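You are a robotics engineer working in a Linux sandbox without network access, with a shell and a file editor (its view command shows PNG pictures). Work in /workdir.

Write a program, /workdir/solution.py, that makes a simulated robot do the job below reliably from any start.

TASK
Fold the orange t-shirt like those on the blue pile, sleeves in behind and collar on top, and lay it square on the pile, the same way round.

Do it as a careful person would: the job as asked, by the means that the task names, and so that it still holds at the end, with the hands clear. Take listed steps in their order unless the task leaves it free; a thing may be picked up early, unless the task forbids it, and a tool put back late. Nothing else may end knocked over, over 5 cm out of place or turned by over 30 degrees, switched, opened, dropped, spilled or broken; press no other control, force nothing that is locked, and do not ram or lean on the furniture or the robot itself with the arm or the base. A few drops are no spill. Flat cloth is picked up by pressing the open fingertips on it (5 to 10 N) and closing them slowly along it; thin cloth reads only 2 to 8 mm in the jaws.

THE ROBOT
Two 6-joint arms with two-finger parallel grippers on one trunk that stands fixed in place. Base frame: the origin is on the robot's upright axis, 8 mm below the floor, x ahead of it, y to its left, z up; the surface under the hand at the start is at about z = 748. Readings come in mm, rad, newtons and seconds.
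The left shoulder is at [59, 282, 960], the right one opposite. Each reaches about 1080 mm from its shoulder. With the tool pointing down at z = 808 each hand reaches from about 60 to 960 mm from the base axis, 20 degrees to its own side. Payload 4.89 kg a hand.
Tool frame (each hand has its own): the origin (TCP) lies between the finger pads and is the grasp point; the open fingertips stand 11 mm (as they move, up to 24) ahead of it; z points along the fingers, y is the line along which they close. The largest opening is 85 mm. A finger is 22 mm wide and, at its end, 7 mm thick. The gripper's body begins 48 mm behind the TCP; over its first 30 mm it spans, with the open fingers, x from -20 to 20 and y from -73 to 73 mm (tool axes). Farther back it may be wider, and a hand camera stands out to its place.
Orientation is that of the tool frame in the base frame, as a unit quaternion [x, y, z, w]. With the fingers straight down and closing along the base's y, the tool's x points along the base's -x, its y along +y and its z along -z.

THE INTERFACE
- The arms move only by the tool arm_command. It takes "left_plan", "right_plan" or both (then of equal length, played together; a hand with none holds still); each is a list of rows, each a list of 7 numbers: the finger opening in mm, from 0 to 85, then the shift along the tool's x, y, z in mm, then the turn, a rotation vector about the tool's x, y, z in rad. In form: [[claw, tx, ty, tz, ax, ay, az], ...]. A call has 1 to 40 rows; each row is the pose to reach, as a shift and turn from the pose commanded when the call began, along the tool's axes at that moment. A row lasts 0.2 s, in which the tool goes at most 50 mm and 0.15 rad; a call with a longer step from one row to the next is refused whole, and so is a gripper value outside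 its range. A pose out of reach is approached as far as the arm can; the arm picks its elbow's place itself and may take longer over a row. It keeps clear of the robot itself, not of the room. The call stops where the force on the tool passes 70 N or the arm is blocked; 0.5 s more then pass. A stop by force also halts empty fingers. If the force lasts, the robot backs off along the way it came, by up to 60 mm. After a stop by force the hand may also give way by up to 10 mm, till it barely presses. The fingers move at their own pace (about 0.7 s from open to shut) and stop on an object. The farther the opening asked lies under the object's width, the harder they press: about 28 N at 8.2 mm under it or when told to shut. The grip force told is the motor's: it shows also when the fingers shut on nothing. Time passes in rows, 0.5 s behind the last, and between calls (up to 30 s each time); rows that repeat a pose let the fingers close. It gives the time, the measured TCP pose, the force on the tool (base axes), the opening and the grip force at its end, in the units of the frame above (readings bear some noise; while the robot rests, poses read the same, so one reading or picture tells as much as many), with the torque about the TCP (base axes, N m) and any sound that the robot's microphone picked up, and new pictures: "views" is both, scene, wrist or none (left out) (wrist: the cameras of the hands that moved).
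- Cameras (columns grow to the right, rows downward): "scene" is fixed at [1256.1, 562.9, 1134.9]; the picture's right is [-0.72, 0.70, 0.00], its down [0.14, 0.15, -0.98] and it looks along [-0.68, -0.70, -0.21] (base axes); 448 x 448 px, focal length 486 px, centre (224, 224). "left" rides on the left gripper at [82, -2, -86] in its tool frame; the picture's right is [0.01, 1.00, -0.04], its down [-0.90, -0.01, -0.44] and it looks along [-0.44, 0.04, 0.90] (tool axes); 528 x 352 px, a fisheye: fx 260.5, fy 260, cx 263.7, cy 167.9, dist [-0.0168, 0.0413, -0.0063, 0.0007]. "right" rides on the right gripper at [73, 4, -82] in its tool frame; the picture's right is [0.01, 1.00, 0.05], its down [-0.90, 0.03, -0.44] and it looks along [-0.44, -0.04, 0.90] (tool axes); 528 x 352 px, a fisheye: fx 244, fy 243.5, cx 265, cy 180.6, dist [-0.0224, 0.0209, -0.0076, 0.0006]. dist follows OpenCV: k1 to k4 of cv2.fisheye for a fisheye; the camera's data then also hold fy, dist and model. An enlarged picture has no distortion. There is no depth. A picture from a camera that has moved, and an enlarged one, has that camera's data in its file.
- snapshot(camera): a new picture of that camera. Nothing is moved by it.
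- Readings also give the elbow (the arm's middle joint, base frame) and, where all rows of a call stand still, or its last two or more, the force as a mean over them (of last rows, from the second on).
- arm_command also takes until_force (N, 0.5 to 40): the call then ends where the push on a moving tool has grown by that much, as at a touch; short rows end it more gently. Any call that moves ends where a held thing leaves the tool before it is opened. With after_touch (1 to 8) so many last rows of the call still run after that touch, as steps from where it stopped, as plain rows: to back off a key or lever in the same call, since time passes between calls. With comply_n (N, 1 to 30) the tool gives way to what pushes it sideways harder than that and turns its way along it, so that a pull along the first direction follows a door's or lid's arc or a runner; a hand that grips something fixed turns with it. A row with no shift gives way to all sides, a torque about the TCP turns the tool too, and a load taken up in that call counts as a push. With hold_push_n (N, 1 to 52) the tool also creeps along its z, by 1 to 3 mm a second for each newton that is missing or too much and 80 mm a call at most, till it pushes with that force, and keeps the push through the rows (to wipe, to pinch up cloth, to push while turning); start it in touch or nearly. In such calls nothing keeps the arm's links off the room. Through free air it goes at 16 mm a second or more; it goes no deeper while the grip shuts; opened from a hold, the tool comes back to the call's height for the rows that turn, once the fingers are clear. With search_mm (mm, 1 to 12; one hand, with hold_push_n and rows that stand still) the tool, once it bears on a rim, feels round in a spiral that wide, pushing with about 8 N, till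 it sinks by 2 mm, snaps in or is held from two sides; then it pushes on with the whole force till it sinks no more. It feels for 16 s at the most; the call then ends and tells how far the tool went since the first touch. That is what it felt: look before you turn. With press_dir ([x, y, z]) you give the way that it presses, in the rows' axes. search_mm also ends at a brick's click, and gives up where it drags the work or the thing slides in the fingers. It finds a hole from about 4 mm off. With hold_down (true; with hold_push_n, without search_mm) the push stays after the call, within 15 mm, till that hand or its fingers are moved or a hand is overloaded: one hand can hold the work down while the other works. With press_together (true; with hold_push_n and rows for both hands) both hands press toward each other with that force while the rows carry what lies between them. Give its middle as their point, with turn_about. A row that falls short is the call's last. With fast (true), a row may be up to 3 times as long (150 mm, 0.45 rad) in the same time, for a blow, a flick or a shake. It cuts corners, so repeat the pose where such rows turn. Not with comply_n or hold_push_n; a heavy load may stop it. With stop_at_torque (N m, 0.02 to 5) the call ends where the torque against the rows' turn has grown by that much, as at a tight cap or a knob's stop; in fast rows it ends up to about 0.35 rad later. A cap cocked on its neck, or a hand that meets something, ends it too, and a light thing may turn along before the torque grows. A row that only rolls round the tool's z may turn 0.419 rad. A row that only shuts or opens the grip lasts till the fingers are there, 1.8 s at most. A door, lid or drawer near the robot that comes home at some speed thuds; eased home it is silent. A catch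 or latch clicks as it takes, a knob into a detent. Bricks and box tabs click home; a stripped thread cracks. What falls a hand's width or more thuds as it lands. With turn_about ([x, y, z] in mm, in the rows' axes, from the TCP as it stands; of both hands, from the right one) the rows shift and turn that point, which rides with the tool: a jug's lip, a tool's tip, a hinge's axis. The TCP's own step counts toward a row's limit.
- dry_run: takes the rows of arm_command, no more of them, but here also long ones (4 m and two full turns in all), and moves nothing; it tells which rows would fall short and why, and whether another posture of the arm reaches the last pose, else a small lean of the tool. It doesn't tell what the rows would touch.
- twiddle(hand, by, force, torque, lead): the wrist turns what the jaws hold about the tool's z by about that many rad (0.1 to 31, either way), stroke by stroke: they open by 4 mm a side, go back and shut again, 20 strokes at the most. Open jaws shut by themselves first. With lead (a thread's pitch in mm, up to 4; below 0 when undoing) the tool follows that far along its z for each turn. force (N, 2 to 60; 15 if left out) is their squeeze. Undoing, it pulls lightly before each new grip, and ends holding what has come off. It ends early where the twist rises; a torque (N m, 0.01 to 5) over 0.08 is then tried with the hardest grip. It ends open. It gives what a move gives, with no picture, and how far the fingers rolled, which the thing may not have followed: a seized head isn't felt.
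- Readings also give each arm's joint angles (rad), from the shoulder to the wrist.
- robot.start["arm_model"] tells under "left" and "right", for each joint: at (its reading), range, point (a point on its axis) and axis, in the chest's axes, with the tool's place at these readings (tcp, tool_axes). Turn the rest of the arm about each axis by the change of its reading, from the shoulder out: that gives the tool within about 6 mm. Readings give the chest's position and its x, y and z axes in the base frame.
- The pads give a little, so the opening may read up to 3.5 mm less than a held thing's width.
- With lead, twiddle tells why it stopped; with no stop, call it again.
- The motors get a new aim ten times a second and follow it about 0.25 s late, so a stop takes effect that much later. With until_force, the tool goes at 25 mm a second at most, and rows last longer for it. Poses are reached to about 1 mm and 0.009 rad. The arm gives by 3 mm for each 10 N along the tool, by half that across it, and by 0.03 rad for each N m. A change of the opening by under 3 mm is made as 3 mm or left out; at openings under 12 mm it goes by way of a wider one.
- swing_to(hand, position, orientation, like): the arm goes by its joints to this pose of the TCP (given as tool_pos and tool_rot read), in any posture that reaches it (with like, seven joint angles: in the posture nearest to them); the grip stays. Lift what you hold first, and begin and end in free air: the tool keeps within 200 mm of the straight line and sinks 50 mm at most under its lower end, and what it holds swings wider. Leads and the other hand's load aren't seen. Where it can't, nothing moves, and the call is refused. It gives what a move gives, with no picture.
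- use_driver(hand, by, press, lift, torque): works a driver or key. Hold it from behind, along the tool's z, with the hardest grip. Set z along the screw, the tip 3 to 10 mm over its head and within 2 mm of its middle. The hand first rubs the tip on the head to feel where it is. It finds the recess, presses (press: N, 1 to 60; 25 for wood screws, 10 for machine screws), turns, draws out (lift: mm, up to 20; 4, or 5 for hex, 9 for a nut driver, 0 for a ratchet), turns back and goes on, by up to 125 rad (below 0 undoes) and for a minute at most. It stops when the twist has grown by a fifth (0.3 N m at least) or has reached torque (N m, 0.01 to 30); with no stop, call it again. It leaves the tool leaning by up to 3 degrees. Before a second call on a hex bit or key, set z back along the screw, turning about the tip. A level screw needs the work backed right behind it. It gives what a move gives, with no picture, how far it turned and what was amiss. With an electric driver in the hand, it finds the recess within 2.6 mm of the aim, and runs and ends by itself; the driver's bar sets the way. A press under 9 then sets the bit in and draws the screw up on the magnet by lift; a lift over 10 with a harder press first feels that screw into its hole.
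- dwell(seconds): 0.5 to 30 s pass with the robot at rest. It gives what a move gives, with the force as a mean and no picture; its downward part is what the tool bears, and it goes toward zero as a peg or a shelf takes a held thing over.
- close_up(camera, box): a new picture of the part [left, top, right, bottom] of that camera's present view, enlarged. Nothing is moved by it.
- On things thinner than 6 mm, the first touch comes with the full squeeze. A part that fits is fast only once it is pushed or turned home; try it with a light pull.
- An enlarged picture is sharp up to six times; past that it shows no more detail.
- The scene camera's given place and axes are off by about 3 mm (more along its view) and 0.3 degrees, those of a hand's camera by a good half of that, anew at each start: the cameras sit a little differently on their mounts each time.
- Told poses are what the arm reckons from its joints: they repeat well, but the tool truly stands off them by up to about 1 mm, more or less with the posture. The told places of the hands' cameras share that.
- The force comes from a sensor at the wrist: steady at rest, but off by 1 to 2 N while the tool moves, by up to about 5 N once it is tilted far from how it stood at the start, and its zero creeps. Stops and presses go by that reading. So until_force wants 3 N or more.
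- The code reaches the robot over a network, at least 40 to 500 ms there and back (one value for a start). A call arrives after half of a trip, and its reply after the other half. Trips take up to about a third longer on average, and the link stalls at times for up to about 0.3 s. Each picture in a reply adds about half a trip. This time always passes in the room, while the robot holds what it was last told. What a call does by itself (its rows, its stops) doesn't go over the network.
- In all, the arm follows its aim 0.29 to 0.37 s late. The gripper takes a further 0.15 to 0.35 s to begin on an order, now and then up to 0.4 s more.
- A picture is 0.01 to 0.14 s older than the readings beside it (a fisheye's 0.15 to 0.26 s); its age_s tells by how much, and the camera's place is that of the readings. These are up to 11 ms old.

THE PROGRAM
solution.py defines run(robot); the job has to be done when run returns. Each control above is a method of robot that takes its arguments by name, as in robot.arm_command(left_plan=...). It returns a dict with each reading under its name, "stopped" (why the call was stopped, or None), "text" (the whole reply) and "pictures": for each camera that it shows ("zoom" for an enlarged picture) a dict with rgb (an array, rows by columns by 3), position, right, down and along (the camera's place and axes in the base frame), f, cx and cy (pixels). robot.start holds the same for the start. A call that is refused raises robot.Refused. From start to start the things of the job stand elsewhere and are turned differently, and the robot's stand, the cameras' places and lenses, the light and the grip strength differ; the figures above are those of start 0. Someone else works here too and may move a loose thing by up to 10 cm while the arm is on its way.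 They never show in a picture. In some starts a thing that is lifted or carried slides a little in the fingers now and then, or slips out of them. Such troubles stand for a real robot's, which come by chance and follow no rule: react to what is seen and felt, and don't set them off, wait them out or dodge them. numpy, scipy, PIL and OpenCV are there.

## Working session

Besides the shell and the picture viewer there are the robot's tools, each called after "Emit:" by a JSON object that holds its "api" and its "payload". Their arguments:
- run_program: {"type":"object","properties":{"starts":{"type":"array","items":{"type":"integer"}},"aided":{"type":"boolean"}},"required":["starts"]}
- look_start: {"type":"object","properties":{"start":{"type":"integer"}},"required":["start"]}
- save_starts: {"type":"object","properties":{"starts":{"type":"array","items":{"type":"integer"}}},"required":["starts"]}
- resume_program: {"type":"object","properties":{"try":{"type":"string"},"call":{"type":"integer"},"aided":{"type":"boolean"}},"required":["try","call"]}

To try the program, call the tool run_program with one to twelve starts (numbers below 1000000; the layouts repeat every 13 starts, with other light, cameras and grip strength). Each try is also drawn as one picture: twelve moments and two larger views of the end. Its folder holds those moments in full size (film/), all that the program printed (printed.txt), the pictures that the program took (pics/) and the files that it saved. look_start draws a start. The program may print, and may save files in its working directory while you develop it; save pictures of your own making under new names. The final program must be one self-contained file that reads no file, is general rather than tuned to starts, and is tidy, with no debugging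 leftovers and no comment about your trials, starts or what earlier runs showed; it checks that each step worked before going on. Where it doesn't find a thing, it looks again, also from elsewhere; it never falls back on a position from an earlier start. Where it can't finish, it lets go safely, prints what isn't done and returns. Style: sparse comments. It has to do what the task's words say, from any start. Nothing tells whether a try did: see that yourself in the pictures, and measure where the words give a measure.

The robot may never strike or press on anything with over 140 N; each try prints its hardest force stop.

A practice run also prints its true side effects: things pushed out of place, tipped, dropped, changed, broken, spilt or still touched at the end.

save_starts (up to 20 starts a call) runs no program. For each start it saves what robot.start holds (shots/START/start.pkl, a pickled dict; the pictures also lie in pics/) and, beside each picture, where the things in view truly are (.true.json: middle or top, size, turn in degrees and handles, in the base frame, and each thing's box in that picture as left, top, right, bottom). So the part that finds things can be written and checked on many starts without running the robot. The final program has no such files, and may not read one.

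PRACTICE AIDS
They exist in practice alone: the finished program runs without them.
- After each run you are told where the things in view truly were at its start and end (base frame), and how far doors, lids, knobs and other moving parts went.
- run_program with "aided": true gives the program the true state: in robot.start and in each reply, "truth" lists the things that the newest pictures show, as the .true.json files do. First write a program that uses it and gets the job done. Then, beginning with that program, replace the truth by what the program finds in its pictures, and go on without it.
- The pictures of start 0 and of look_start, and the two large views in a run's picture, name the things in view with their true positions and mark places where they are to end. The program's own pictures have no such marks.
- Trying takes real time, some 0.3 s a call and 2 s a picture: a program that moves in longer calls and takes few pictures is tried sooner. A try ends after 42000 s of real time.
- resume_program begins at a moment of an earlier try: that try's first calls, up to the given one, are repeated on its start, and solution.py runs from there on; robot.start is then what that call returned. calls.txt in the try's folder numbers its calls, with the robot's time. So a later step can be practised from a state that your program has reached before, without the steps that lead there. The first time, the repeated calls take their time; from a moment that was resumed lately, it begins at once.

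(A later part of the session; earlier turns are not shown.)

```bash
cd /workdir; cat src/e_shirt.py
```

```text
# ---------------------------------------------------------------- the shirt

# Half the outline of a flat t-shirt: (toward the collar, to the side) from between the collar's tips.
LENGTH, BODY = 438.0, 158.0
PROFILE = np.array([(-13, 0), (-12, 30), (0, 49), (-46, 135), (-112, 235), (-188, 197), (-176, BODY), (-LENGTH, BODY)])
PATTERN = resample(np.vstack([PROFILE, PROFILE[:0:-1] * [1, -1]]), 3.0)
HEM, WAIST, NECK = PATTERN[:, 0] < 2 - LENGTH, PATTERN[:, 0] < -240, PATTERN[:, 0] > -14
SHOULDERS = (PATTERN[:, 0] > -60) & (abs(PATTERN[:, 1]) > 55)
TRUNK = np.array([(a, b) for a in np.linspace(25 - LENGTH, -65, 12) for b in (-132, -66, 0, 66, 132)])


def normals(loop, reach=3):
    return -left_of(unit(np.roll(loop, -reach, 0) - np.roll(loop, reach, 0)))


def filled(grid, loop):
    corners = np.round((loop - grid.low) / grid.cell)[:, ::-1].astype(np.int32)
    return cv2.fillPoly(np.zeros(grid.shape, np.uint8), [corners], 1) > 0


def cloth_mask(rgb, seen):
    """The orange patch in a raster of 1 mm, with its washed-out highlights."""
    tint = blur(warmth(rgb), 1.2)
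    core = patch(tint, seen, 1.0, 0.5)
    away = ndimage.distance_transform_edt(~core)
    bare = seen & (away > 14)
    if not core.any() or not bare.any():
        return core
    usual = np.median(tint[bare & (away < 60)])
    bare &= abs(tint - usual) < 0.12
    red, _, blue = np.moveaxis(blur(rgb, 1.2), -1, 0)
    possible = seen & (away < 120) & (blue < max(blue.max(), 245) - 6)
    washed = possible & (red > 249) & (tint > 1.3 * max(usual, 0) + 0.012)
    for reach in (70, 45, 25):
        ground = (blur(tint * bare, reach) + 1e-3 * usual) / (blur(bare, reach) + 1e-3)
        bare &= tint < ground + 0.025
    tint = (tint - ground) * possible
    mask = (tint > np.maximum(0.06, 0.45 * ndimage.maximum_filter(tint, 11))) & (away < 40)
    glare = ndimage.binary_erosion(tint > 0.04, iterations=2) & (red > min(np.median(red[core]), 225))
    glare = ndimage.binary_dilation(ndimage.binary_opening(glare & ~core, iterations=3), iterations=2)
    washed = ndimage.binary_opening(washed, iterations=5)
    mask = ndimage.binary_opening(ndimage.binary_closing(mask | core | glare | washed, iterations=4), iterations=2)
    return largest(blur(ndimage.binary_propagation(core, mask=mask), 2) > 0.5)


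class Frame(namedtuple("Frame", "origin angle")):
    def own(self, points):
        return turned(points - self.origin, -self.angle)

    def place(self, points):
        return turned(np.asarray(points, float), self.angle) + self.origin


class Sight:
    """The shirt's silhouette on the bench."""

    def __init__(self, grid, mask, views=()):
        self.grid, self.mask, self.views, self.depth = grid, mask, views, grid.depth(mask)
        self.outline = grid.outline(mask)
        self.normals = normals(self.outline)
        self.cut = self.outline[:, 0] < 11
        self.tree = cKDTree(np.c_[self.outline, 22 * self.normals][~self.cut])
        self.cloth = grid.points[::8, ::8][mask[::8, ::8]]
        self.middle, self.area = self.cloth.mean(0), mask.sum() * grid.cell ** 2

    def inside(self, points):
        return self.grid.sample(self.depth, points)

    def snap(self, point, inset):
        """The nearest place that lies so far inside the outline."""
        ring = self.grid.points[abs(self.depth - min(inset, self.depth.max())) < 0.8]
        return ring[norm(ring - point).argmin()]

    def nearest(self, frame, points, facing):
        """For points of a pattern, how far the like-facing outline is, and where."""
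        apart, index = self.tree.query(np.c_[frame.place(points), 22 * turned(facing, frame.angle)])
        return apart, self.tree.data[index, :2]

    def align(self, frame, points, facing):
        for slack in (20, 14, 10, 8, 7, 7):
            apart, seen = self.nearest(frame, points, facing)
            placed, way = frame.place(points), turned(facing, frame.angle)
            pivot = placed.mean(0)
            terms = np.c_[way, (left_of(placed - pivot) * way).sum(1) / 100]
            weighted = terms.T / (1 + (apart / slack) ** 2) ** 2
            du, dv, turn = np.linalg.solve(weighted @ terms + np.eye(3), weighted @ ((seen - placed) * way).sum(1))
            frame = Frame(pivot + [du, dv] + turned(frame.origin - pivot, turn / 100), wrap(frame.angle + turn / 100))
        return frame

    def fit(self, pattern, leeway=np.pi):
        """Where the pattern shares the most outline with the silhouette, its collar about toward the robot."""
        facing, sheet = normals(pattern), Grid((-700, -500), (300, 500), 5.0)
        beyond = -sheet.depth(filled(sheet, pattern))
        seen, seen_facing = self.outline[~self.cut][::3], self.normals[~self.cut][::3]
        guesses = []
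        for angle in np.pi + np.arange(-leeway, leeway, 0.105):
            i, j = np.nonzero(seen_facing @ turned(facing[::3], angle).T > 0.95)
            origins = seen[i] - turned(pattern[::3], angle)[j]
            votes, us, vs = np.histogram2d(*origins.T, bins=[np.arange(c - 700, c + 700, 10) for c in self.middle])
            votes = blur(votes, 1.0)
            for k, m in np.argwhere((votes == ndimage.maximum_filter(votes, 7)) & (votes > 0.7 * votes.max())):
                guesses.append((votes[k, m], us[k] + 5, vs[m] + 5, angle))

        def merit(frame):
            shared = 3 * np.exp(-(self.nearest(frame, pattern, facing)[0] / 10) ** 2).sum()
            return shared - self.area * np.clip(sheet.sample(beyond, frame.own(self.cloth)) / 20, 0, 1).mean() / 60

        frames = [self.align(Frame(np.array([u, v]), angle), pattern[::2], facing[::2])
                  for _, u, v, angle in sorted(guesses)[-40:]]
        return max(frames, key=merit)

    def match(self, frame, part=slice(None)):
        """The share of that part of the flat shirt's outline which the silhouette follows."""
        points, facing = PATTERN[part], normals(PATTERN)[part]
        return np.mean(self.nearest(self.align(frame, points, facing), points, facing)[0] < 12)

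    def extent(self, frame, start, way):
        """How far the cloth reaches along a line in the frame."""
        steps = np.arange(300.0)
        return np.argmax(self.inside(frame.place(np.array(start) + steps[:, None] * np.array(way))) < 0) - 0.5

    def edges(self, frame, stations):
        """How far the cloth reaches to either side of the frame's axis at these places along it."""
        return {side: np.array([self.extent(frame, (a, 0), (0, side)) for a in stations]) for side in (1, -1)}

    def hem(self, frame):
        """The middle of the hem's edge, in the frame."""
        a = 90 - LENGTH - np.median([self.extent(frame, (90 - LENGTH, b), (-1, 0)) for b in range(-60, 61, 20)])
        edges = self.edges(frame, a + np.array([30, 45, 60]))
        return np.array([a, np.median(edges[1] - edges[-1]) / 2])

    def spine(self, half, sides):
        """The frame that runs from the hem to the collar of a shirt whose sides are folded in to that half width."""
        beyond = np.max([-half + 0 * PATTERN[:, 1], *(side * PATTERN[:, 1] - half for side in sides)], 0)
        frame = self.fit(resample(PATTERN[beyond < 0], 3.0), 1.0)
        top = ~WAIST & (beyond < -8)
        collar = self.align(frame, PATTERN[top], normals(PATTERN)[top]).place([-15, 0])
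        hem = self.hem(frame)
        if len(sides) == 1:
            hem[1] = sides[0] * (np.median(self.edges(frame, hem[0] + np.array([30, 60, 90]))[sides[0]]) - half)
        along = unit(collar - frame.place(hem))
        return Frame(collar + 15 * along, bearing(along))

    def neckline(self, frame):
        """How plainly a front neckline shows below the collar: the step in brightness that runs all round it."""
        fan = towards(np.pi + np.linspace(-1.25, 1.25, 36))[:, None] * np.arange(14.0, 70.0)[:, None]
        points = frame.place(fan + [-30, 0])
        steps = []
        for rgb, _ in self.views:
            light = blur(np.log(self.grid.sample(rgb[..., 1], points) + 10), 1.0)
            rise = (light[:, 4:] - light[:, :-4]) * (self.inside(points) > 5)[:, 4:]
            steps.append(np.percentile(abs(rise).max(1), 30))
        return np.mean(steps)

    def oblong(self, angle):
        """The rectangle round the folded shirt, whose collar points about along the angle."""
        angle += wrap(fit_oblong(self.outline, 0.0).angle - angle, np.pi / 2)
        p = turned(self.outline, -angle)
        return Oblong(turned((p.max(0) + p.min(0)) / 2, angle), angle, np.ptp(p, axis=0), 0.0)

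    def flaws(self, pile, change=(0.0, 0.0)):
        """What keeps the folded shirt from being like those on the pile, and by how many mm, once its size has changed."""
        packet = self.oblong(pile.angle)
        outline, facing = packet.own(self.outline), turned(self.normals, -packet.angle)
        neck = PATTERN[NECK], normals(PATTERN)[NECK]
        collar = min((self.align(Frame(packet.place([packet.size[0] / 2, b]), packet.angle), *neck) for b in range(-40, 41, 10)),
                     key=lambda frame: self.nearest(frame, *neck)[0].mean())
        jut = max((outline @ way).max() - np.median((outline @ way)[facing @ way > 0.7]) for way in ((0, 1), (0, -1), (-1, 0)))
        excess = packet.size + change - pile.size
        checks = {"it is too small": -excess.min() - 15, "it is too large": excess.max() - 25,
                  "it is not square": 200 * (0.82 - self.area / packet.size.prod()), "something sticks out": jut - 15,
                  "its collar is off the middle": abs(packet.own(collar.origin)[1]) - 22}
        return {flaw: by for flaw, by in checks.items() if by > 0}

    def tips(self):
        """The two ends of the silhouette, the one farther from the bench's edge first."""
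        apart = norm(self.outline[:, None] - self.outline)
        ends = self.outline[list(np.unravel_index(apart.argmax(), apart.shape))]
        return ends[np.argsort(-ends[:, 0])]

    def sleeve(self):
        """The corner next to the deepest notch, which is taken for an armpit, and the point farthest from it."""
        corners = np.sort(ConvexHull(self.outline).vertices)
        best, cuff = 25.0, None
        for a, b in zip(corners, [*corners[1:], corners[0] + len(self.outline)]):
            bay = self.outline.take(range(a, b + 1), 0, mode="wrap")
            depth = (bay - bay[0]) @ left_of(unit(bay[-1] - bay[0]))
            if depth.max() > best:
                best, cuff = depth.max(), bay[0 if 2 * depth.argmax() < len(bay) else -1]
        return None if cuff is None else np.array([cuff, self.outline[norm(self.outline - cuff).argmax()]])

    def near_corners(self):
        return self.outline[(self.outline @ towards(np.pi + np.array([-0.8, 0.8])).T).argmax(0)]
```

```bash
cd /workdir; cat src/f_eyes.py
```

```text
class Eyes:
    def __init__(self, robot, arms, bench):
        self.robot, self.arms, self.bench = robot, arms, bench
        self.posts, self.blue = {}, None

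    def picture(self, hand, wide=None, points=None):
        """A hand camera's picture or, given its wide one, an enlargement that holds the points."""
        if wide is None:
            pic = self.robot.snapshot(camera=hand)["pictures"][hand]
        else:
            px = project(wide, self.bench.world(points))
            frame = np.array(wide["rgb"].shape[1::-1])
            half = np.clip(np.ptp(px, axis=0).max() / 2 + 10, 30, frame.min() / 2)
            middle = np.clip((px.max(0) + px.min(0)) / 2, half, frame - half)
            box = [int(round(c)) for c in (*(middle - half), *(middle + half))]
            pic = self.robot.close_up(camera=hand, box=box)["pictures"]["zoom"]
        tcp, rot = self.arms.measured(hand)
        return {**pic, "tcp": tcp, "axes": rot.as_matrix(), "opening": self.arms.opening(hand)}

    def post(self, hand, wish, far):
        """The reachable place nearest to the wish from which the camera sees the bench as far as u = far."""
        shifts = np.array(list(itertools.product(range(-360, 121, 30), range(-300, 301, 50), [0])), float)
        for tip in wish + shifts[np.argsort(norm(shifts))]:
            pitch = 0.0
            for _ in range(4):
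                eye = tip[[0, 2]] + turned(np.array([-80.0, 108.0]), pitch)
                pitch = max(0.0, np.arctan2(far - eye[0], eye[1]) - 0.53)
            if self.arms.shape(hand, tip, 0.0, [pitch, 0.0])[1] == 0:
                return Aim(tip, 0.0, 85.0, np.array([pitch, 0.0]))
        raise Setback("there is no place to look from")

    def overview(self, grid):
        pics = [self.picture(h) for h in HANDS]
        return pics, [self.bench.from_above(pic, grid, 0.0) for pic in pics]

    def patches(self, views, sign):
        """The orange (sign 1) or blue (sign -1) patch in each view."""
        grid = self.bench.grid
        top = (grid.points[..., 0] > 8) & (grid.points[..., 0] < 560)
        return [patch(sign * blur(warmth(rgb), 1), seen & top, grid.cell, 0.3 - 0.1 * sign) for rgb, seen in views]

    def common(self, masks):
        both = np.all(masks, 0)
        mask = both if both.sum() * self.bench.grid.cell ** 2 > 8000 else max(masks, key=np.sum)
        return mask if mask.sum() * self.bench.grid.cell ** 2 > 8000 else None

    def find_bench(self):
        arms, bench, grid = self.arms, self.bench, self.bench.grid
        floor = Grid((250, -700), (1150, 700), 2.5)
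        arms.move({h: Aim(xyz(arms.now(h).tip, max(arms.now(h).tip[2], 330.0))) for h in HANDS}, tolerance=40)
        for x, pitch, yaw in ((500, 0.25, 0.0), (440, 0.1, 0.4), (520, 0.4, -0.4)):
            bench.origin, bench.angle = np.array([0.0, 0.0, bench.origin[2]]), 0.0
            arms.move({h: Aim(np.array([x, 160 * SIDE[h], 540.0]), yaw, 85.0, pitch * towards(yaw)) for h in HANDS},
                      tolerance=40)
            pics, views = self.overview(floor)
            edge = find_edge(views, floor)
            if edge is None:
                continue
            bench.origin, bench.angle = xyz(edge[1] * towards(edge[0]), bench.origin[2]), edge[0]
            views = [bench.from_above(pic, grid, 25.0) for pic in pics]
            shirt, pile = (self.common(self.patches(views, sign)) for sign in (1, -1))
            if shirt is not None and pile is not None:
                break
        else:
            raise Setback("the bench with the orange shirt and the blue pile is not to be seen")
        shift = np.array([0.0, grid.points[shirt][:, 1].mean()])
        bench.origin = bench.world(xyz(shift, 0.0))
        bench.pile = fit_oblong(grid.outline(pile) - shift, 55.0)
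        bench.end = bench.pile.middle[1] + 243 * np.sign(bench.pile.middle[1])
        self.posts = {h: self.post(h, np.array([40.0, 150 * SIDE[h], 530.0]), 560) for h in HANDS}
        self.feel_bench(self.scan()[1])
        arms.move(self.posts)
        edge = find_edge(self.overview(grid)[1], grid)
        if edge and abs(edge[1]) < 40:
            bench.origin, bench.angle = bench.world(xyz(edge[1] * towards(edge[0]), 0.0)), bench.angle + edge[0]
        self.look_at_pile()
        self.feel_pile()
        self.look_at_pile()

    def feel(self, hand, spot, high, low):
        arms, yaw = self.arms, self.arms.ahead(hand, spot)
        arms.move({hand: Aim(xyz(spot, high + 90), yaw, 0.0), OTHER[hand]: arms.rest(OTHER[hand])},
                  {hand: Aim(xyz(spot, high))})
        if arms.move({hand: Aim(xyz(spot, low), lean=arms.now(hand).lean)}, step=2.5, tolerance=60, until_force=3.0):
            raise Setback("nothing was felt under the hand")
        height = arms.now(hand).tip[2]
        arms.move({hand: Aim(xyz(spot, high + 110))})
        return height

    def feel_bench(self, shirt):
        arms, bench, grid = self.arms, self.bench, self.bench.grid
        bare = np.minimum.reduce([bench.room - 20, -grid.depth(shirt), 1.5 * grid.points[..., 0]])
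        heights = {}
        for h in HANDS:
            merit = np.minimum(bare, 70) + 0.3 * np.minimum(arms.spare(h, grid.points), 140) - 0.05 * norm(grid.points)
            heights[h] = self.feel(h, grid.points.reshape(-1, 2)[merit.argmax()], 35.0, -50.0)
        mean = np.mean(list(heights.values()))
        bench.origin = bench.origin + mean * UP
        arms.bias = {h: heights[h] - mean for h in HANDS}
        self.posts = {h: self.post(h, np.array([40.0, 150 * SIDE[h], 530.0]), 560) for h in HANDS}

    def pile_hand(self):
        return max(HANDS, key=lambda h: self.arms.spare(h, self.bench.pile.place([90, 0])))

    def feel_pile(self):
        bench = self.bench
        bench.pile = bench.pile._replace(height=self.feel(self.pile_hand(), bench.pile.middle, 110.0, 5.0))

    def scan(self):
        """Looks from both posts, brings the map of the bench up to date and finds the orange patch."""
        bench, grid = self.bench, self.bench.grid
        self.arms.move(self.posts, tolerance=25)
        pics, views = self.overview(grid)
        oranges, blues = self.patches(views, 1), self.patches(views, -1)
        if self.common(oranges) is None:
            raise Setback("the orange shirt is not to be seen on the bench")
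        clear = (grid.depth(np.any(oranges + blues, 0)) < -22) & (grid.points[..., 0] > 14)
        clear &= ndimage.binary_erosion(views[0][1] & views[1][1], iterations=5)
        found = [find_clutter(rgb, clear, grid.cell) for rgb, _ in views]
        bench.clutter = np.where(clear, ndimage.binary_opening(np.all(found, 0), iterations=6), bench.clutter)
        bench.map_obstacles()
        return pics, np.any(oranges, 0)

    def look(self, height=5.0):
        bench = self.bench
        pics, rough = self.scan()
        rim = bench.grid.outline(bench.grid.depth(rough) > -70)
        grid = Grid((-10, rim[:, 1].mean() - 400), (610, rim[:, 1].mean() + 400), 1.0)
        self.robot.dwell(seconds=2.5)  # lets the exposure follow
        return self.silhouette(grid, [bench.from_above(self.picture(h, wide, xyz(rim, 0.0)), grid, height)
                                      for h, wide in zip(HANDS, pics)])

    def glance(self, middle):
        """What the cameras see of the cloth round that place from where the hands are at work."""
        grid = Grid(middle - 190, middle + 190, 1.0)
        self.robot.dwell(seconds=2.0)
        return self.silhouette(grid, [self.bench.from_above(self.picture(h), grid, 6.0) for h in HANDS])

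    @staticmethod
    def silhouette(grid, views):
        depth, glare = 0.0, True
        for rgb, seen in views:
            mask = cloth_mask(rgb, seen & (grid.points[..., 0] > 6))
            blinded = ~mask & (blur(rgb.min(-1), 2) > 243)
            depth = depth + seen * np.where(blinded, 0.15, 1.0) * np.clip(grid.depth(mask), -30, 30)
            red = blur(rgb[..., 0], 2) * seen
            glare &= ~seen | (red > max(np.percentile(red, 99) - 15, 200))
        mask = largest(depth > 0)
        bays = grid.depth(grid.depth(mask) > -50) > 51
        mask = largest(mask | (bays & glare & np.any([seen for _, seen in views], 0)))
        if mask.sum() < 8000:
            raise Setback("the orange shirt is not to be seen")
        return Sight(grid, mask, views)

    def view_pile(self, lift):
        pile, hand = self.bench.pile, self.pile_hand()
        self.arms.move({hand: self.post(hand, xyz(pile.middle + [10, 0], 400.0), pile.middle[0] + 230),
                        OTHER[hand]: self.arms.rest(OTHER[hand])})
        grid = Grid(pile.middle - 260, pile.middle + 260, 1.0)
        self.robot.dwell(seconds=1.5)
        return grid, *self.bench.from_above(self.picture(hand), grid, pile.height + lift)

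    def look_on_pile(self):
        """The shirt on the pile, and whether the pile has left its place below it."""
        grid, rgb, seen = self.view_pile(18.0)
        sight = self.silhouette(grid, [(rgb, seen)])
        blue = seen & (blur(warmth(rgb), 2) < self.blue) & (grid.points[..., 0] > 0)
        return sight, largest(blue & (self.bench.pile.inside(grid.points) < -28)).sum() > 1500

    def look_at_pile(self):
        bench = self.bench
        for _ in range(3):
            grid, rgb, seen = self.view_pile(-5.0)
            mask = patch(-blur(warmth(rgb), 1), seen & (grid.points[..., 0] > 0), grid.cell, 0.5)
            if mask.sum() < 8000:
                raise Setback("the blue pile is not to be seen")
            self.blue = np.percentile(blur(warmth(rgb), 2)[mask], 90)
            before, bench.pile = bench.pile, fit_oblong(grid.outline(mask), bench.pile.height)
            bench.map_obstacles()
            if norm(bench.pile.middle - before.middle) < 35:
                break
```

```bash
cd /workdir; cat src/g_cloth.py
```

```text
# ---------------------------------------------------------------- handling cloth

HOVER, HANG, PINCH, JAWS, INSET, BITE = 100.0, 480.0, 0.5, 26.0, 12.0, 45.0
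CLIMB = ((320, 40), (200, 95), (120, 115), (70, 112), (30, 78), (8, 38), (0, 16))  # (way to go, height over the pile)
LEVEL = np.zeros(2)  # the dip of a hand that bears on both fingertips
HANGING = (-4.0, 8.0)  # how the length and width of a folded shirt change as it hangs from its side
SAG = 0.06  # by this angle a folded shirt that hangs from its side sags toward its collar


def at(spots, height, **more):
    return {**{h: Aim(xyz(p, height)) for h, p in spots.items()}, **more}


def shifted(leg, shifts, share=1.0):
    return {k: aim._replace(tip=aim.tip + share * shifts[k]) if k in shifts else aim for k, aim in leg.items()}


def raised(leg, by):
    return shifted(leg, dict.fromkeys(HANDS, UP), by)


def arc(start, end, height, drag=0.0):
    """The path of an edge that is turned over from start to end; in rising it draws the cloth back by drag."""
    t = np.pi * np.array([[0.31 if drag else 0.25], [0.38], [0.5], [0.62], [0.75], [0.88], [1.0]])
    span, back = end - start, drag * unit(start - end)
    bow = np.c_[start + back + span * (1 - np.cos(t)) / 2, np.maximum(height * t / np.pi, 0.41 * norm(span) * np.sin(t))]
    return np.vstack([xyz(start, PINCH), xyz(start + 0.04 * span + 0.3 * back, 0.15 * norm(span)), bow])


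class Hands:
    def __init__(self, arms, bench):
        self.arms, self.bench, self.hanging, self.pulls = arms, bench, False, 0

    def approaches(self, spots, inward, opening=JAWS, dip=0.12, slack=np.pi / 2, height=PINCH):
        """Ways to set open jaws on the spots, if possible so that they close across the cloth's edge."""
        arms, choices = self.arms, []
        for h, p in spots.items():
            ahead = arms.ahead(h, p)
            choices.append([])
            for square in bearing(inward[h]) + np.array([0.5, -0.5]) * np.pi:
                aims = [(Aim(xyz(p, height), ahead + wrap(square + off - ahead), opening, None, dip * inward[h]), off)
                        for off in np.linspace(-slack, slack, 9)]
                choices[-1].append(min(aims, key=lambda item: arms.cost(h, item[0]) + 2 * item[1] ** 2)[0])
        idle = {h: arms.rest(h) for h in HANDS if h not in spots}
        return [[{**{h: Aim(a.tip + HOVER * UP, a.yaw, opening) for h, a in zip(spots, aims)}, **idle},
                 {h: a._replace(tip=a.tip + 28 * UP) for h, a in zip(spots, aims)},
                 {**dict(zip(spots, aims)), "step": 7}] for aims in itertools.product(*choices)]

    def touch(self, hand):
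        """Lowers the hand till it bears on the cloth, and tells the height."""
        now = self.arms.now(hand)
        self.arms.move({**{h: self.arms.now(h) for h in HANDS}, hand: now._replace(tip=xyz(now.tip, -4.0 - now.claw / 8))},
                       step=4.0, until_force=3.5, tolerance=30)
        return self.arms.now(hand).tip[2]

    def jaws(self, hands, opening):
        self.arms.move({h: self.arms.now(h)._replace(claw=opening if h in hands else None) for h in HANDS}, tolerance=30)

    def pinch(self, legs, least=1.0):
        """Plays the approach with which the legs begin and shuts the jaws, anew if they hold too little."""
        arms, hands = self.arms, [h for h in HANDS if h in legs[1]]
        self.pulls = 0
        arms.move(*legs[:3], then=legs[3:])
        self.jaws(hands, 0.0)
        for h in hands:
            if arms.opening(h) <= least:
                still, dip = {k: arms.now(k) for k in HANDS}, legs[2][h].dip
                tip, yaw, _, lean, _ = still[h]
                wider = legs[0][h].claw + 12
                tries = [[{**still, h: Aim(tip + xyz(8 * k * unit(dip), z + 1.5 * k), yaw, wider, lean - 0.6 * k * dip),
                           "rows": 4} for z in (20, -2.5)] for k in (1.0, 0.5, 0.0)]
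                arms.move(*next((again for again in tries if arms.plan(again)[1] < 8), tries[-1]), tolerance=20)
                self.jaws([h], 0.0)
        return all(arms.holds(h) for h in hands)

    def check(self, hands):
        for h in hands:
            if not self.arms.holds(h):
                raise Setback(f"the {h} hand holds no cloth")

    def let_go(self, wipes, opening=JAWS, steady=()):
        """Opens, and strokes the pinched edge flat along the wipes."""
        arms = self.arms
        ends, still = {h: arms.now(h).tip + xyz(wipes[h], 0.0) for h in wipes}, {h: arms.now(h) for h in steady}
        self.jaws(wipes, opening)
        arms.move({**still, **{h: Aim(p) for h, p in ends.items()}, "step": 10},
                  {**still, **{h: Aim(p + 90 * UP) for h, p in ends.items()}}, tolerance=30)

    def reach(self, tracks):
        """The reach that is to spare when each hand takes one of the two tracks."""
        return max(min(self.arms.spare(h, t).min() for h, t in zip(hands, tracks)) for hands in (HANDS, HANDS[::-1]))

    def plan_fold(self, paths, **pinch):
        """The legs that pinch where the two paths begin and follow them."""
        ways = []
        for hands in (HANDS, HANDS[::-1]):
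            tracks = dict(zip(hands, paths))
            if min(self.arms.spare(h, path).min() for h, path in tracks.items()) > 0:
                spots = {h: path[0, :2] for h, path in tracks.items()}
                carry = [{**{h: Aim(p) for h, p in zip(hands, points)}, "step": 22} for points in zip(*paths)]
                inward = {h: unit((path[-1] - path[-3])[:2]) for h, path in tracks.items()}
                ways += [down + carry[1:] for down in self.approaches(spots, inward, **pinch)]
        return self.arms.easiest(ways)

    def fold(self, legs, wipe, least, doubled=0.0, drift=lambda: np.zeros(2)):
        """Plays a planned fold, following the drift of the cloth below. False if it had to be taken back."""
        arms = self.arms
        onward = {h: unit((legs[-1][h].tip - legs[-3][h].tip)[:2]) for h in HANDS}
        if not self.pinch(legs, least):
            self.let_go({h: 0 * onward[h] for h in HANDS})
            return False
        # A second pinch, one with fingers that point outward, or one that doubles the cloth takes it farther in.
        deeper = {h: (arms.now(h).tip - legs[2][h].tip)[:2] @ onward[h]
                  + 80 * np.clip(-0.1 - arms.now(h).lean @ onward[h], 0, 0.3)
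                  + doubled * np.clip(arms.opening(h) - 2.8, -0.5, 0.5) for h in HANDS}
        arms.move(*legs[3:7], then=legs[7:])
        if not all(arms.holds(h) for h in HANDS):
            behind = [leg for leg in (legs[4], legs[3]) if all(leg[h].tip[2] < arms.now(h).tip[2] for h in HANDS)]
            arms.move(*behind, raised(legs[2], 10.0), tolerance=30)
            self.let_go({h: -wipe * onward[h] for h in HANDS})
            return False
        shift = drift()
        farther = shift @ onward["left"]
        if farther > 5 and arms.plan([shifted(leg, dict.fromkeys(HANDS, xyz(shift, 0))) for leg in legs[7:]])[1] > 3:
            pull = xyz(-(farther + 5) * onward["left"], 0.0)
            arms.move(shifted(legs[4], dict.fromkeys(HANDS, pull)), legs[6], then=legs[7:])
            shift = drift()
        shifts = {h: xyz(shift - deeper[h] * onward[h], 0.0) for h in HANDS}
        descent = [shifted(leg, shifts, share) for share, leg in zip((0.5, 0.9, 1, 1), legs[7:])]
        if not arms.move(*descent, tolerance=30):
            arms.move(descent[-1], tolerance=30)
        self.let_go({h: wipe * onward[h] for h in HANDS})
        return True

    def plan_slide(self, spots, before, after, opening=JAWS):
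        """Ways to press open fingertips on the spots and slide the cloth from one frame to the other."""
        turn = after.angle - before.angle
        frames = [Frame(before.origin + k * (after.origin - before.origin), before.angle + k * turn)
                  for k in np.linspace(0, 1, 2 + int(abs(turn) / 0.25))[1:]]
        across = {h: towards(self.arms.ahead(h, p) + (np.pi - turn) / 2) for h, p in spots.items()}
        return [down + [{**{h: Aim(xyz(f.place(before.own(p)), PINCH), down[0][h].yaw + f.angle - before.angle, dip=LEVEL)
                            for h, p in spots.items()}, "step": 18} for f in frames]
                for down in self.approaches(spots, across, opening, dip=0.0)]

    def plan_stretch(self, spots, by):
        """The legs that press on two spots and stroke them apart."""
        ways = []
        for hands in (HANDS, HANDS[::-1]):
            pair = dict(zip(hands, spots))
            outward = {h: unit(p - pair[OTHER[h]]) for h, p in pair.items()}
            stroke = {**{h: Aim(xyz(p + by / 2 * outward[h], PINCH), dip=LEVEL) for h, p in pair.items()}, "step": 6}
            ways += [down + [stroke] for down in self.approaches(pair, {h: left_of(outward[h]) for h in HANDS}, 50.0, 0.0)]
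        return self.arms.easiest(ways)

    def slide(self, legs, thickness=0.0):
        arms = self.arms
        hands = [h for h in HANDS if h in legs[1]]
        arms.move(legs[0], raised(legs[1], thickness), then=legs[2:])
        heights = {h: self.touch(h) - 2.0 for h in hands}
        arms.move(*({**leg, **{h: leg[h]._replace(tip=xyz(leg[h].tip, heights[h])) for h in hands}} for leg in legs[2:]),
                  {h: Aim(xyz(legs[-1][h].tip, HOVER + 20)) for h in hands})

    def pat(self, frame, spots, floor=0.0):
        """Presses the cloth flat with open fingertips at the spots (along, across, height) of the frame."""
        arms = self.arms
        tips = [xyz(frame.place(spot[:2]), floor + spot[2]) for spot in spots]
        ways = [down[:1] + [{h: Aim(tip + z * UP), "step": step} for tip in tips for z, step in ((50, 45), (0, 12), (50, 30))]
                + [{h: Aim(tips[-1] + HOVER * UP)}] for h in HANDS
                for down in self.approaches({h: tips[0][:2]}, {h: left_of(towards(frame.angle))}, 45.0, 0.0, height=floor + 8)]
        legs = arms.easiest(ways)
        if legs:
            arms.move(*legs)

    def abreast(self, u, height, width, **more):
        """Both hands astride the lane; u may differ between them."""
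        u, width = np.broadcast_to(u, 2), min(width, self.bench.lane_width - 100)
        half = np.sqrt(width ** 2 - (u[0] - u[1]) ** 2) / 2
        return at({h: [u[k], self.bench.lane + SIDE[h] * half] for k, h in enumerate(HANDS)}, height, **more)

    def plan_hold(self, grips, inward):
        """The legs that pinch the two grips and hang the shirt up by them."""
        line = grips["left"] - grips["right"]
        turn = wrap(np.pi / 2 - bearing(line))
        top = self.abreast(40.0, HANG, max(norm(line) - 30, 150.0), step=36)
        return self.arms.easiest([down + [{**top, **{h: top[h]._replace(yaw=down[0][h].yaw + turn) for h in HANDS}}]
                                  for down in self.approaches(grips, inward)])

    def hold_up(self, legs, widest):
        """Lifts the shirt and draws it taut between the hands; tells how far apart they are to stay."""
        arms = self.arms
        self.pinch(legs)
        self.check(HANDS)
        self.hanging = True
        arms.move(*legs[3:])
        self.check(HANDS)
        apart = self.abreast(40.0, HANG, widest, step=3)
        slack = arms.move({**apart, **{h: apart[h]._replace(lean=arms.now(h).lean) for h in HANDS}},
                          until_force=3.5, tolerance=40)
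        width = norm(arms.now("left").tip - arms.now("right").tip) - (0 if slack else 14)
        arms.move(self.abreast(30.0, HANG, width))
        self.check(HANDS)
        return width

    def lay_out(self, width, goal):
        """Draws the hanging shirt over the bench's edge, which smooths it, till the hands are at u = goal."""
        arms, lane = self.arms, self.bench.lane
        us = np.arange(goal, 100.0, -5.0)
        far = np.array([us[np.argmax(arms.spare(h, np.c_[us, 0 * us + lane + SIDE[h] * width / 2]) > 22)] for h in HANDS])
        far = np.minimum(far, far.min() + np.clip(2 * (goal - far.min() - 140), 0, 0.4 * width))
        arms.move(self.abreast(-80.0, HANG - 60, width), self.abreast(-80.0, 100.0, width),
                  self.abreast(50.0, 40.0, width, step=30), self.abreast(far.min() - 20, 30.0, width, step=30),
                  self.abreast(far, 12.0, width, step=20))
        self.check(HANDS)
        self.hanging = False
        long = HANDS[int(arms.spare("right", [goal, lane]) > arms.spare("left", [goal, lane]))]
        rest, overhangs = goal - far.mean(), goal - far.mean() > 150
        wipe = np.array([16.0, 0.0])
        self.let_go({h: wipe for h in ([long] if overhangs else HANDS)})
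        if rest > 30:
            spot = np.array([far.mean() - 45, lane])
            idle = {} if overhangs else {OTHER[long]: arms.rest(OTHER[long])}
            ways = [[{long: Aim(xyz(spot, HOVER), arms.ahead(long, spot) + turn, 50.0), **idle},
                     {long: Aim(xyz(spot, 30.0), dip=LEVEL)}, {long: Aim(xyz(spot + [rest, 0], 0.0), dip=LEVEL), "step": 20}]
                    for turn in (0.0, -0.4, 0.4, -0.8, 0.8)]
            *down, tow = arms.easiest(ways) or ways[0]
            arms.move(*down, then=[tow], tolerance=30)
            height = self.touch(long) - 2.0
            arms.move({long: arms.now(long)._replace(tip=xyz(spot, height))}, tolerance=30)
            if overhangs:
                self.let_go({OTHER[long]: wipe}, steady=[long])
            arms.move(raised(tow, height), at({long: tow[long].tip}, HOVER), tolerance=30)

    def single_pulls(self, sight, least):
        """Pulls by one hand, which the cloth trails: the spots pressed, the cloth's frames, and the effort."""
        spread = norm(sight.cloth - sight.middle).mean() ** 2
        for spot in (sight.snap(p, 35.0) for p in sight.outline[::22]):
            for off in (0.0, -0.3, 0.3, -0.6, 0.6):
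                way, angle = turned(unit(spot - sight.middle), off), 0.0
                creasing = max(1.0, np.ptp(sight.outline @ left_of(way)) / 230) ** 2
                for length in range(25, 200, 25):
                    arm = turned(spot - sight.middle, angle)
                    angle += 25 * left_of(arm) @ way / (spread + arm @ arm)
                    after = Frame(spot + length * way, angle)
                    hand = max(HANDS, key=lambda h: self.arms.spare(h, [spot, after.origin]).min())
                    if length >= least:
                        yield [{hand: spot}], Frame(spot, 0.0), after, creasing * (0.1 * length + 15 * abs(off))

    def double_pulls(self, sight, least):
        """The same for both hands, at two places along the leading edge."""
        inner = sight.cloth[sight.inside(sight.cloth) > 30]
        for way in towards(np.arange(16) * np.pi / 8):
            across = (inner - sight.middle) @ left_of(way)
            ends = [[inner[np.argmax(inner @ way - 4 * abs(across - k * end))] for k in (0.7, 0.5, 0.3)]
                    for end in (across.max(), across.min())]
            pairs = sorted(itertools.product(*ends), key=lambda pair: -norm(pair[0] - pair[1]))
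            spots = [dict(zip(hands, pair)) for pair in pairs for hands in (HANDS, HANDS[::-1]) if norm(pair[0] - pair[1]) > 150]
            for length, bend in itertools.product(range(least, 200, 25), (0.0, -1.0, 1.0)):
                after = Frame(sight.middle + length * way, bend * length / 800)
                yield spots, Frame(sight.middle, 0.0), after, (0.1 + 0.05 * abs(bend)) * length

    def plan_pull(self, sight, frame, lack, *tests):
        """The legs that pull the shirt over free bench to where its frame lacks least and passes the first test it can."""
        arms, bench, rim, options = self.arms, self.bench, sight.outline[::8], []
        room = min(8.0, bench.grid.sample(bench.room, rim).min())
        least = 25 * (1 + self.pulls % 3)
        for choices, before, after, effort in itertools.chain(self.single_pulls(sight, least), self.double_pulls(sight, least)):
            def carried(p):
                return after.place(before.own(p))

            moved = carried(rim)
            if bench.grid.sample(bench.room, moved).min() < room or moved[:, 0].min() < -20 or moved[:, 0].max() > 570:
                continue
            choices = [spots for spots in choices
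                       if all(min(p[0], carried(p)[0]) > 25 and arms.spare(h, [p, carried(p)]).min() > 20
                              for h, p in spots.items())]
            if choices:
                goal = Frame(carried(frame.origin), frame.angle + after.angle)
                options.append((lack(goal) + effort, goal, choices[:4], before, after))
        options = sorted(options, key=lambda option: option[0])[:30]
        for test, (_, goal, choices, before, after) in itertools.product(tests, options):
            for spots in choices if test(goal) else ():
                legs = arms.easiest(self.plan_slide(spots, before, after, 50.0))
                if legs:
                    self.pulls += 1
                    return legs
        return None

    def bring(self, sight, frame, lack, *tests, thickness=0.0):
        legs = self.plan_pull(sight, frame, lack, *tests, lambda goal: True)
        if legs is None:
            self.pulls += 1
            raise Setback("the shirt cannot be pulled into reach")
        self.slide(legs, thickness)

    def swivel(self, sight, angle):
        """Turns the spread shirt on the bench under both hands, as much of the angle as one stroke allows."""
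        before = Frame(sight.middle, 0.0)
        rim = [sight.snap(sight.middle + 150 * towards(a), 45.0) for a in np.arange(12) * np.pi / 6]
        for most in (1.1, 0.8, 0.5):
            after = Frame(np.array([235.0, self.bench.lane]), np.clip(angle, -most, most))
            pairs = [(rim[k], rim[(k + n) % 12]) for k in range(12) for n in (4, 6, 8)]
            pairs = [dict(zip(HANDS, pair)) for pair in sorted(pairs, key=lambda pair: -norm(pair[0] - pair[1]))]
            for spots in pairs:
                if all(self.arms.spare(h, [p, after.place(before.own(p))]).min() > 25 for h, p in spots.items()):
                    legs = self.arms.easiest(self.plan_slide(spots, before, after))
                    if legs:
                        return self.slide(legs)
        raise Setback("the shirt cannot be turned")

    def plan_stack(self, packet, edge, bite):
        """The legs that draw the folded shirt up on the pile by that place of its edge: steeply, so as not to push the pile."""
        pile, side = self.bench.pile, np.sign(edge[1])
        spot, goal = packet.place(edge - [0, side * (bite / 2 - 4)]), pile.place(edge - [0, side * (bite - 12)])
        angle = pile.angle + SAG * side
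        inward, back = (-side * left_of(towards(a)) for a in (packet.angle, angle))
        ways = []
        for h in HANDS:
            downs = self.approaches({h: spot}, {h: inward}, bite + 8, 11 / (bite + 8), 0.0, PINCH - (bite - 33) / 6)
            for (hover, *down), pitch, roll in itertools.product(downs, np.arange(-0.15, 0.7, 0.15), (-0.2, 0, 0.25, 0.45)):
                down = [{**leg, h: leg[h]._replace(lean=pitch * towards(packet.angle) + leg[h].dip)} for leg in down]
                climb = [Aim(xyz(goal + d * back, pile.height + z), hover[h].yaw + wrap(angle - packet.angle),
                             lean=pitch * towards(angle) - roll * (1 - d / CLIMB[0][0]) * back)
                         for d, z in CLIMB if d < (spot - goal) @ back]
                ways.append([hover, *down, *({h: aim, "step": 16} for aim in climb)])
        return self.arms.easiest(ways)

    def sweep(self, hand, inward):
        """Shuts the jaws while the inner finger stays in its place, so that it pins the layers and does not drag them."""
        still = {h: self.arms.now(h) for h in HANDS}
        start = still[hand]
        way = xyz((start.claw / 2 - 4) * inward, PINCH - start.tip[2])
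        claws = [*np.linspace(start.claw, 14, round(start.claw / 10))[1:], 0.0, 0.0]
        self.arms.move(*({**still, hand: start._replace(tip=start.tip + share * way, claw=claw)}
                         for share, claw in zip(np.linspace(0.04, 1, len(claws)), claws)), tolerance=30)
        self.jaws([hand], 0.0)

    def stack(self, legs, least):
        """Plays the planned legs, but sets the edge down again if the jaws hold less than the least thickness."""
        arms, hand = self.arms, next(h for h in HANDS if h in legs[1])
        inward, wipe = unit(legs[2][hand].dip), 0.6 * legs[2][hand].claw - 13
        arms.move(*legs[:3], then=legs[3:])
        self.sweep(hand, inward)
        shut = {hand: arms.now(hand), "step": 12}
        way = [shut, raised(shut, 35.0), *legs[3:]]
        for done, upto in ((1, 2), (2, len(way) - 5), (len(way) - 5, len(way))):
            if arms.opening(hand) < least:
                arms.move(*way[:done][::-1], tolerance=30)
                self.let_go({hand: -wipe * inward}, 40.0)
                raise Setback("the pinch has missed some of the layers")
            arms.move(*way[done:upto], then=way[upto:], tolerance=20)
        self.check([hand])
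        self.let_go({hand: wipe * unit((legs[-1][hand].tip - legs[-3][hand].tip)[:2])}, 40.0)

    def pick_up(self, sight, floor):
        """Pinches the shirt at a far corner, so that it falls open when it is lifted."""
        arms, inner = self.arms, sight.cloth[sight.inside(sight.cloth) > 26]
        hand = max(HANDS, key=lambda h: arms.spare(h, sight.middle))
        spot = inner[np.argmax(inner @ [1, 0.6 * SIDE[OTHER[hand]]] + 3 * np.minimum(arms.spare(hand, inner) - 40, 0))]
        legs = arms.easiest(self.approaches({hand: spot}, {hand: towards(np.pi)}, 40.0, 0.0, height=floor + 25))
        if legs is None:
            raise Setback("the shirt is out of reach")
        arms.move(*legs[:2], then=legs[2:])
        height = self.touch(hand) - 2.0
        arms.move({hand: arms.now(hand)._replace(tip=xyz(spot, height))}, tolerance=30)
        self.jaws([hand], 0.0)
        self.check([hand])
        self.hanging = True

    def put_down(self):
        """Lays what the hands still hold along the front of the bench, and lets go."""
        arms, lane = self.arms, self.bench.lane
        tips = {h: arms.now(h).tip for h in HANDS}
        holding = [h for h in HANDS if self.hanging and arms.holds(h)]
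        if len(holding) == 1:
            h, = holding
            arms.move({k: Aim(xyz(tips[k], max(tips[k][2], 330.0))) for k in HANDS}, tolerance=40)
            arms.move({**at({h: [130, lane]}, 560.0), OTHER[h]: arms.rest(OTHER[h])},
                      *(at({h: [130, lane + SIDE[h] * v]}, z, step=30) for v, z in ((-190, 540), (160, 90), (185, 15))),
                      tolerance=40)
        elif holding:
            width = norm(tips["left"] - tips["right"])
            arms.move(self.abreast(40.0, HANG, width), self.abreast(150.0, 20.0, width), tolerance=40)
        self.hanging = False
        low = [h for h in HANDS if arms.claw[h] == 0 or arms.now(h).tip[2] < 60]
        if low:
            self.let_go({h: np.zeros(2) for h in low}, 40.0)
```

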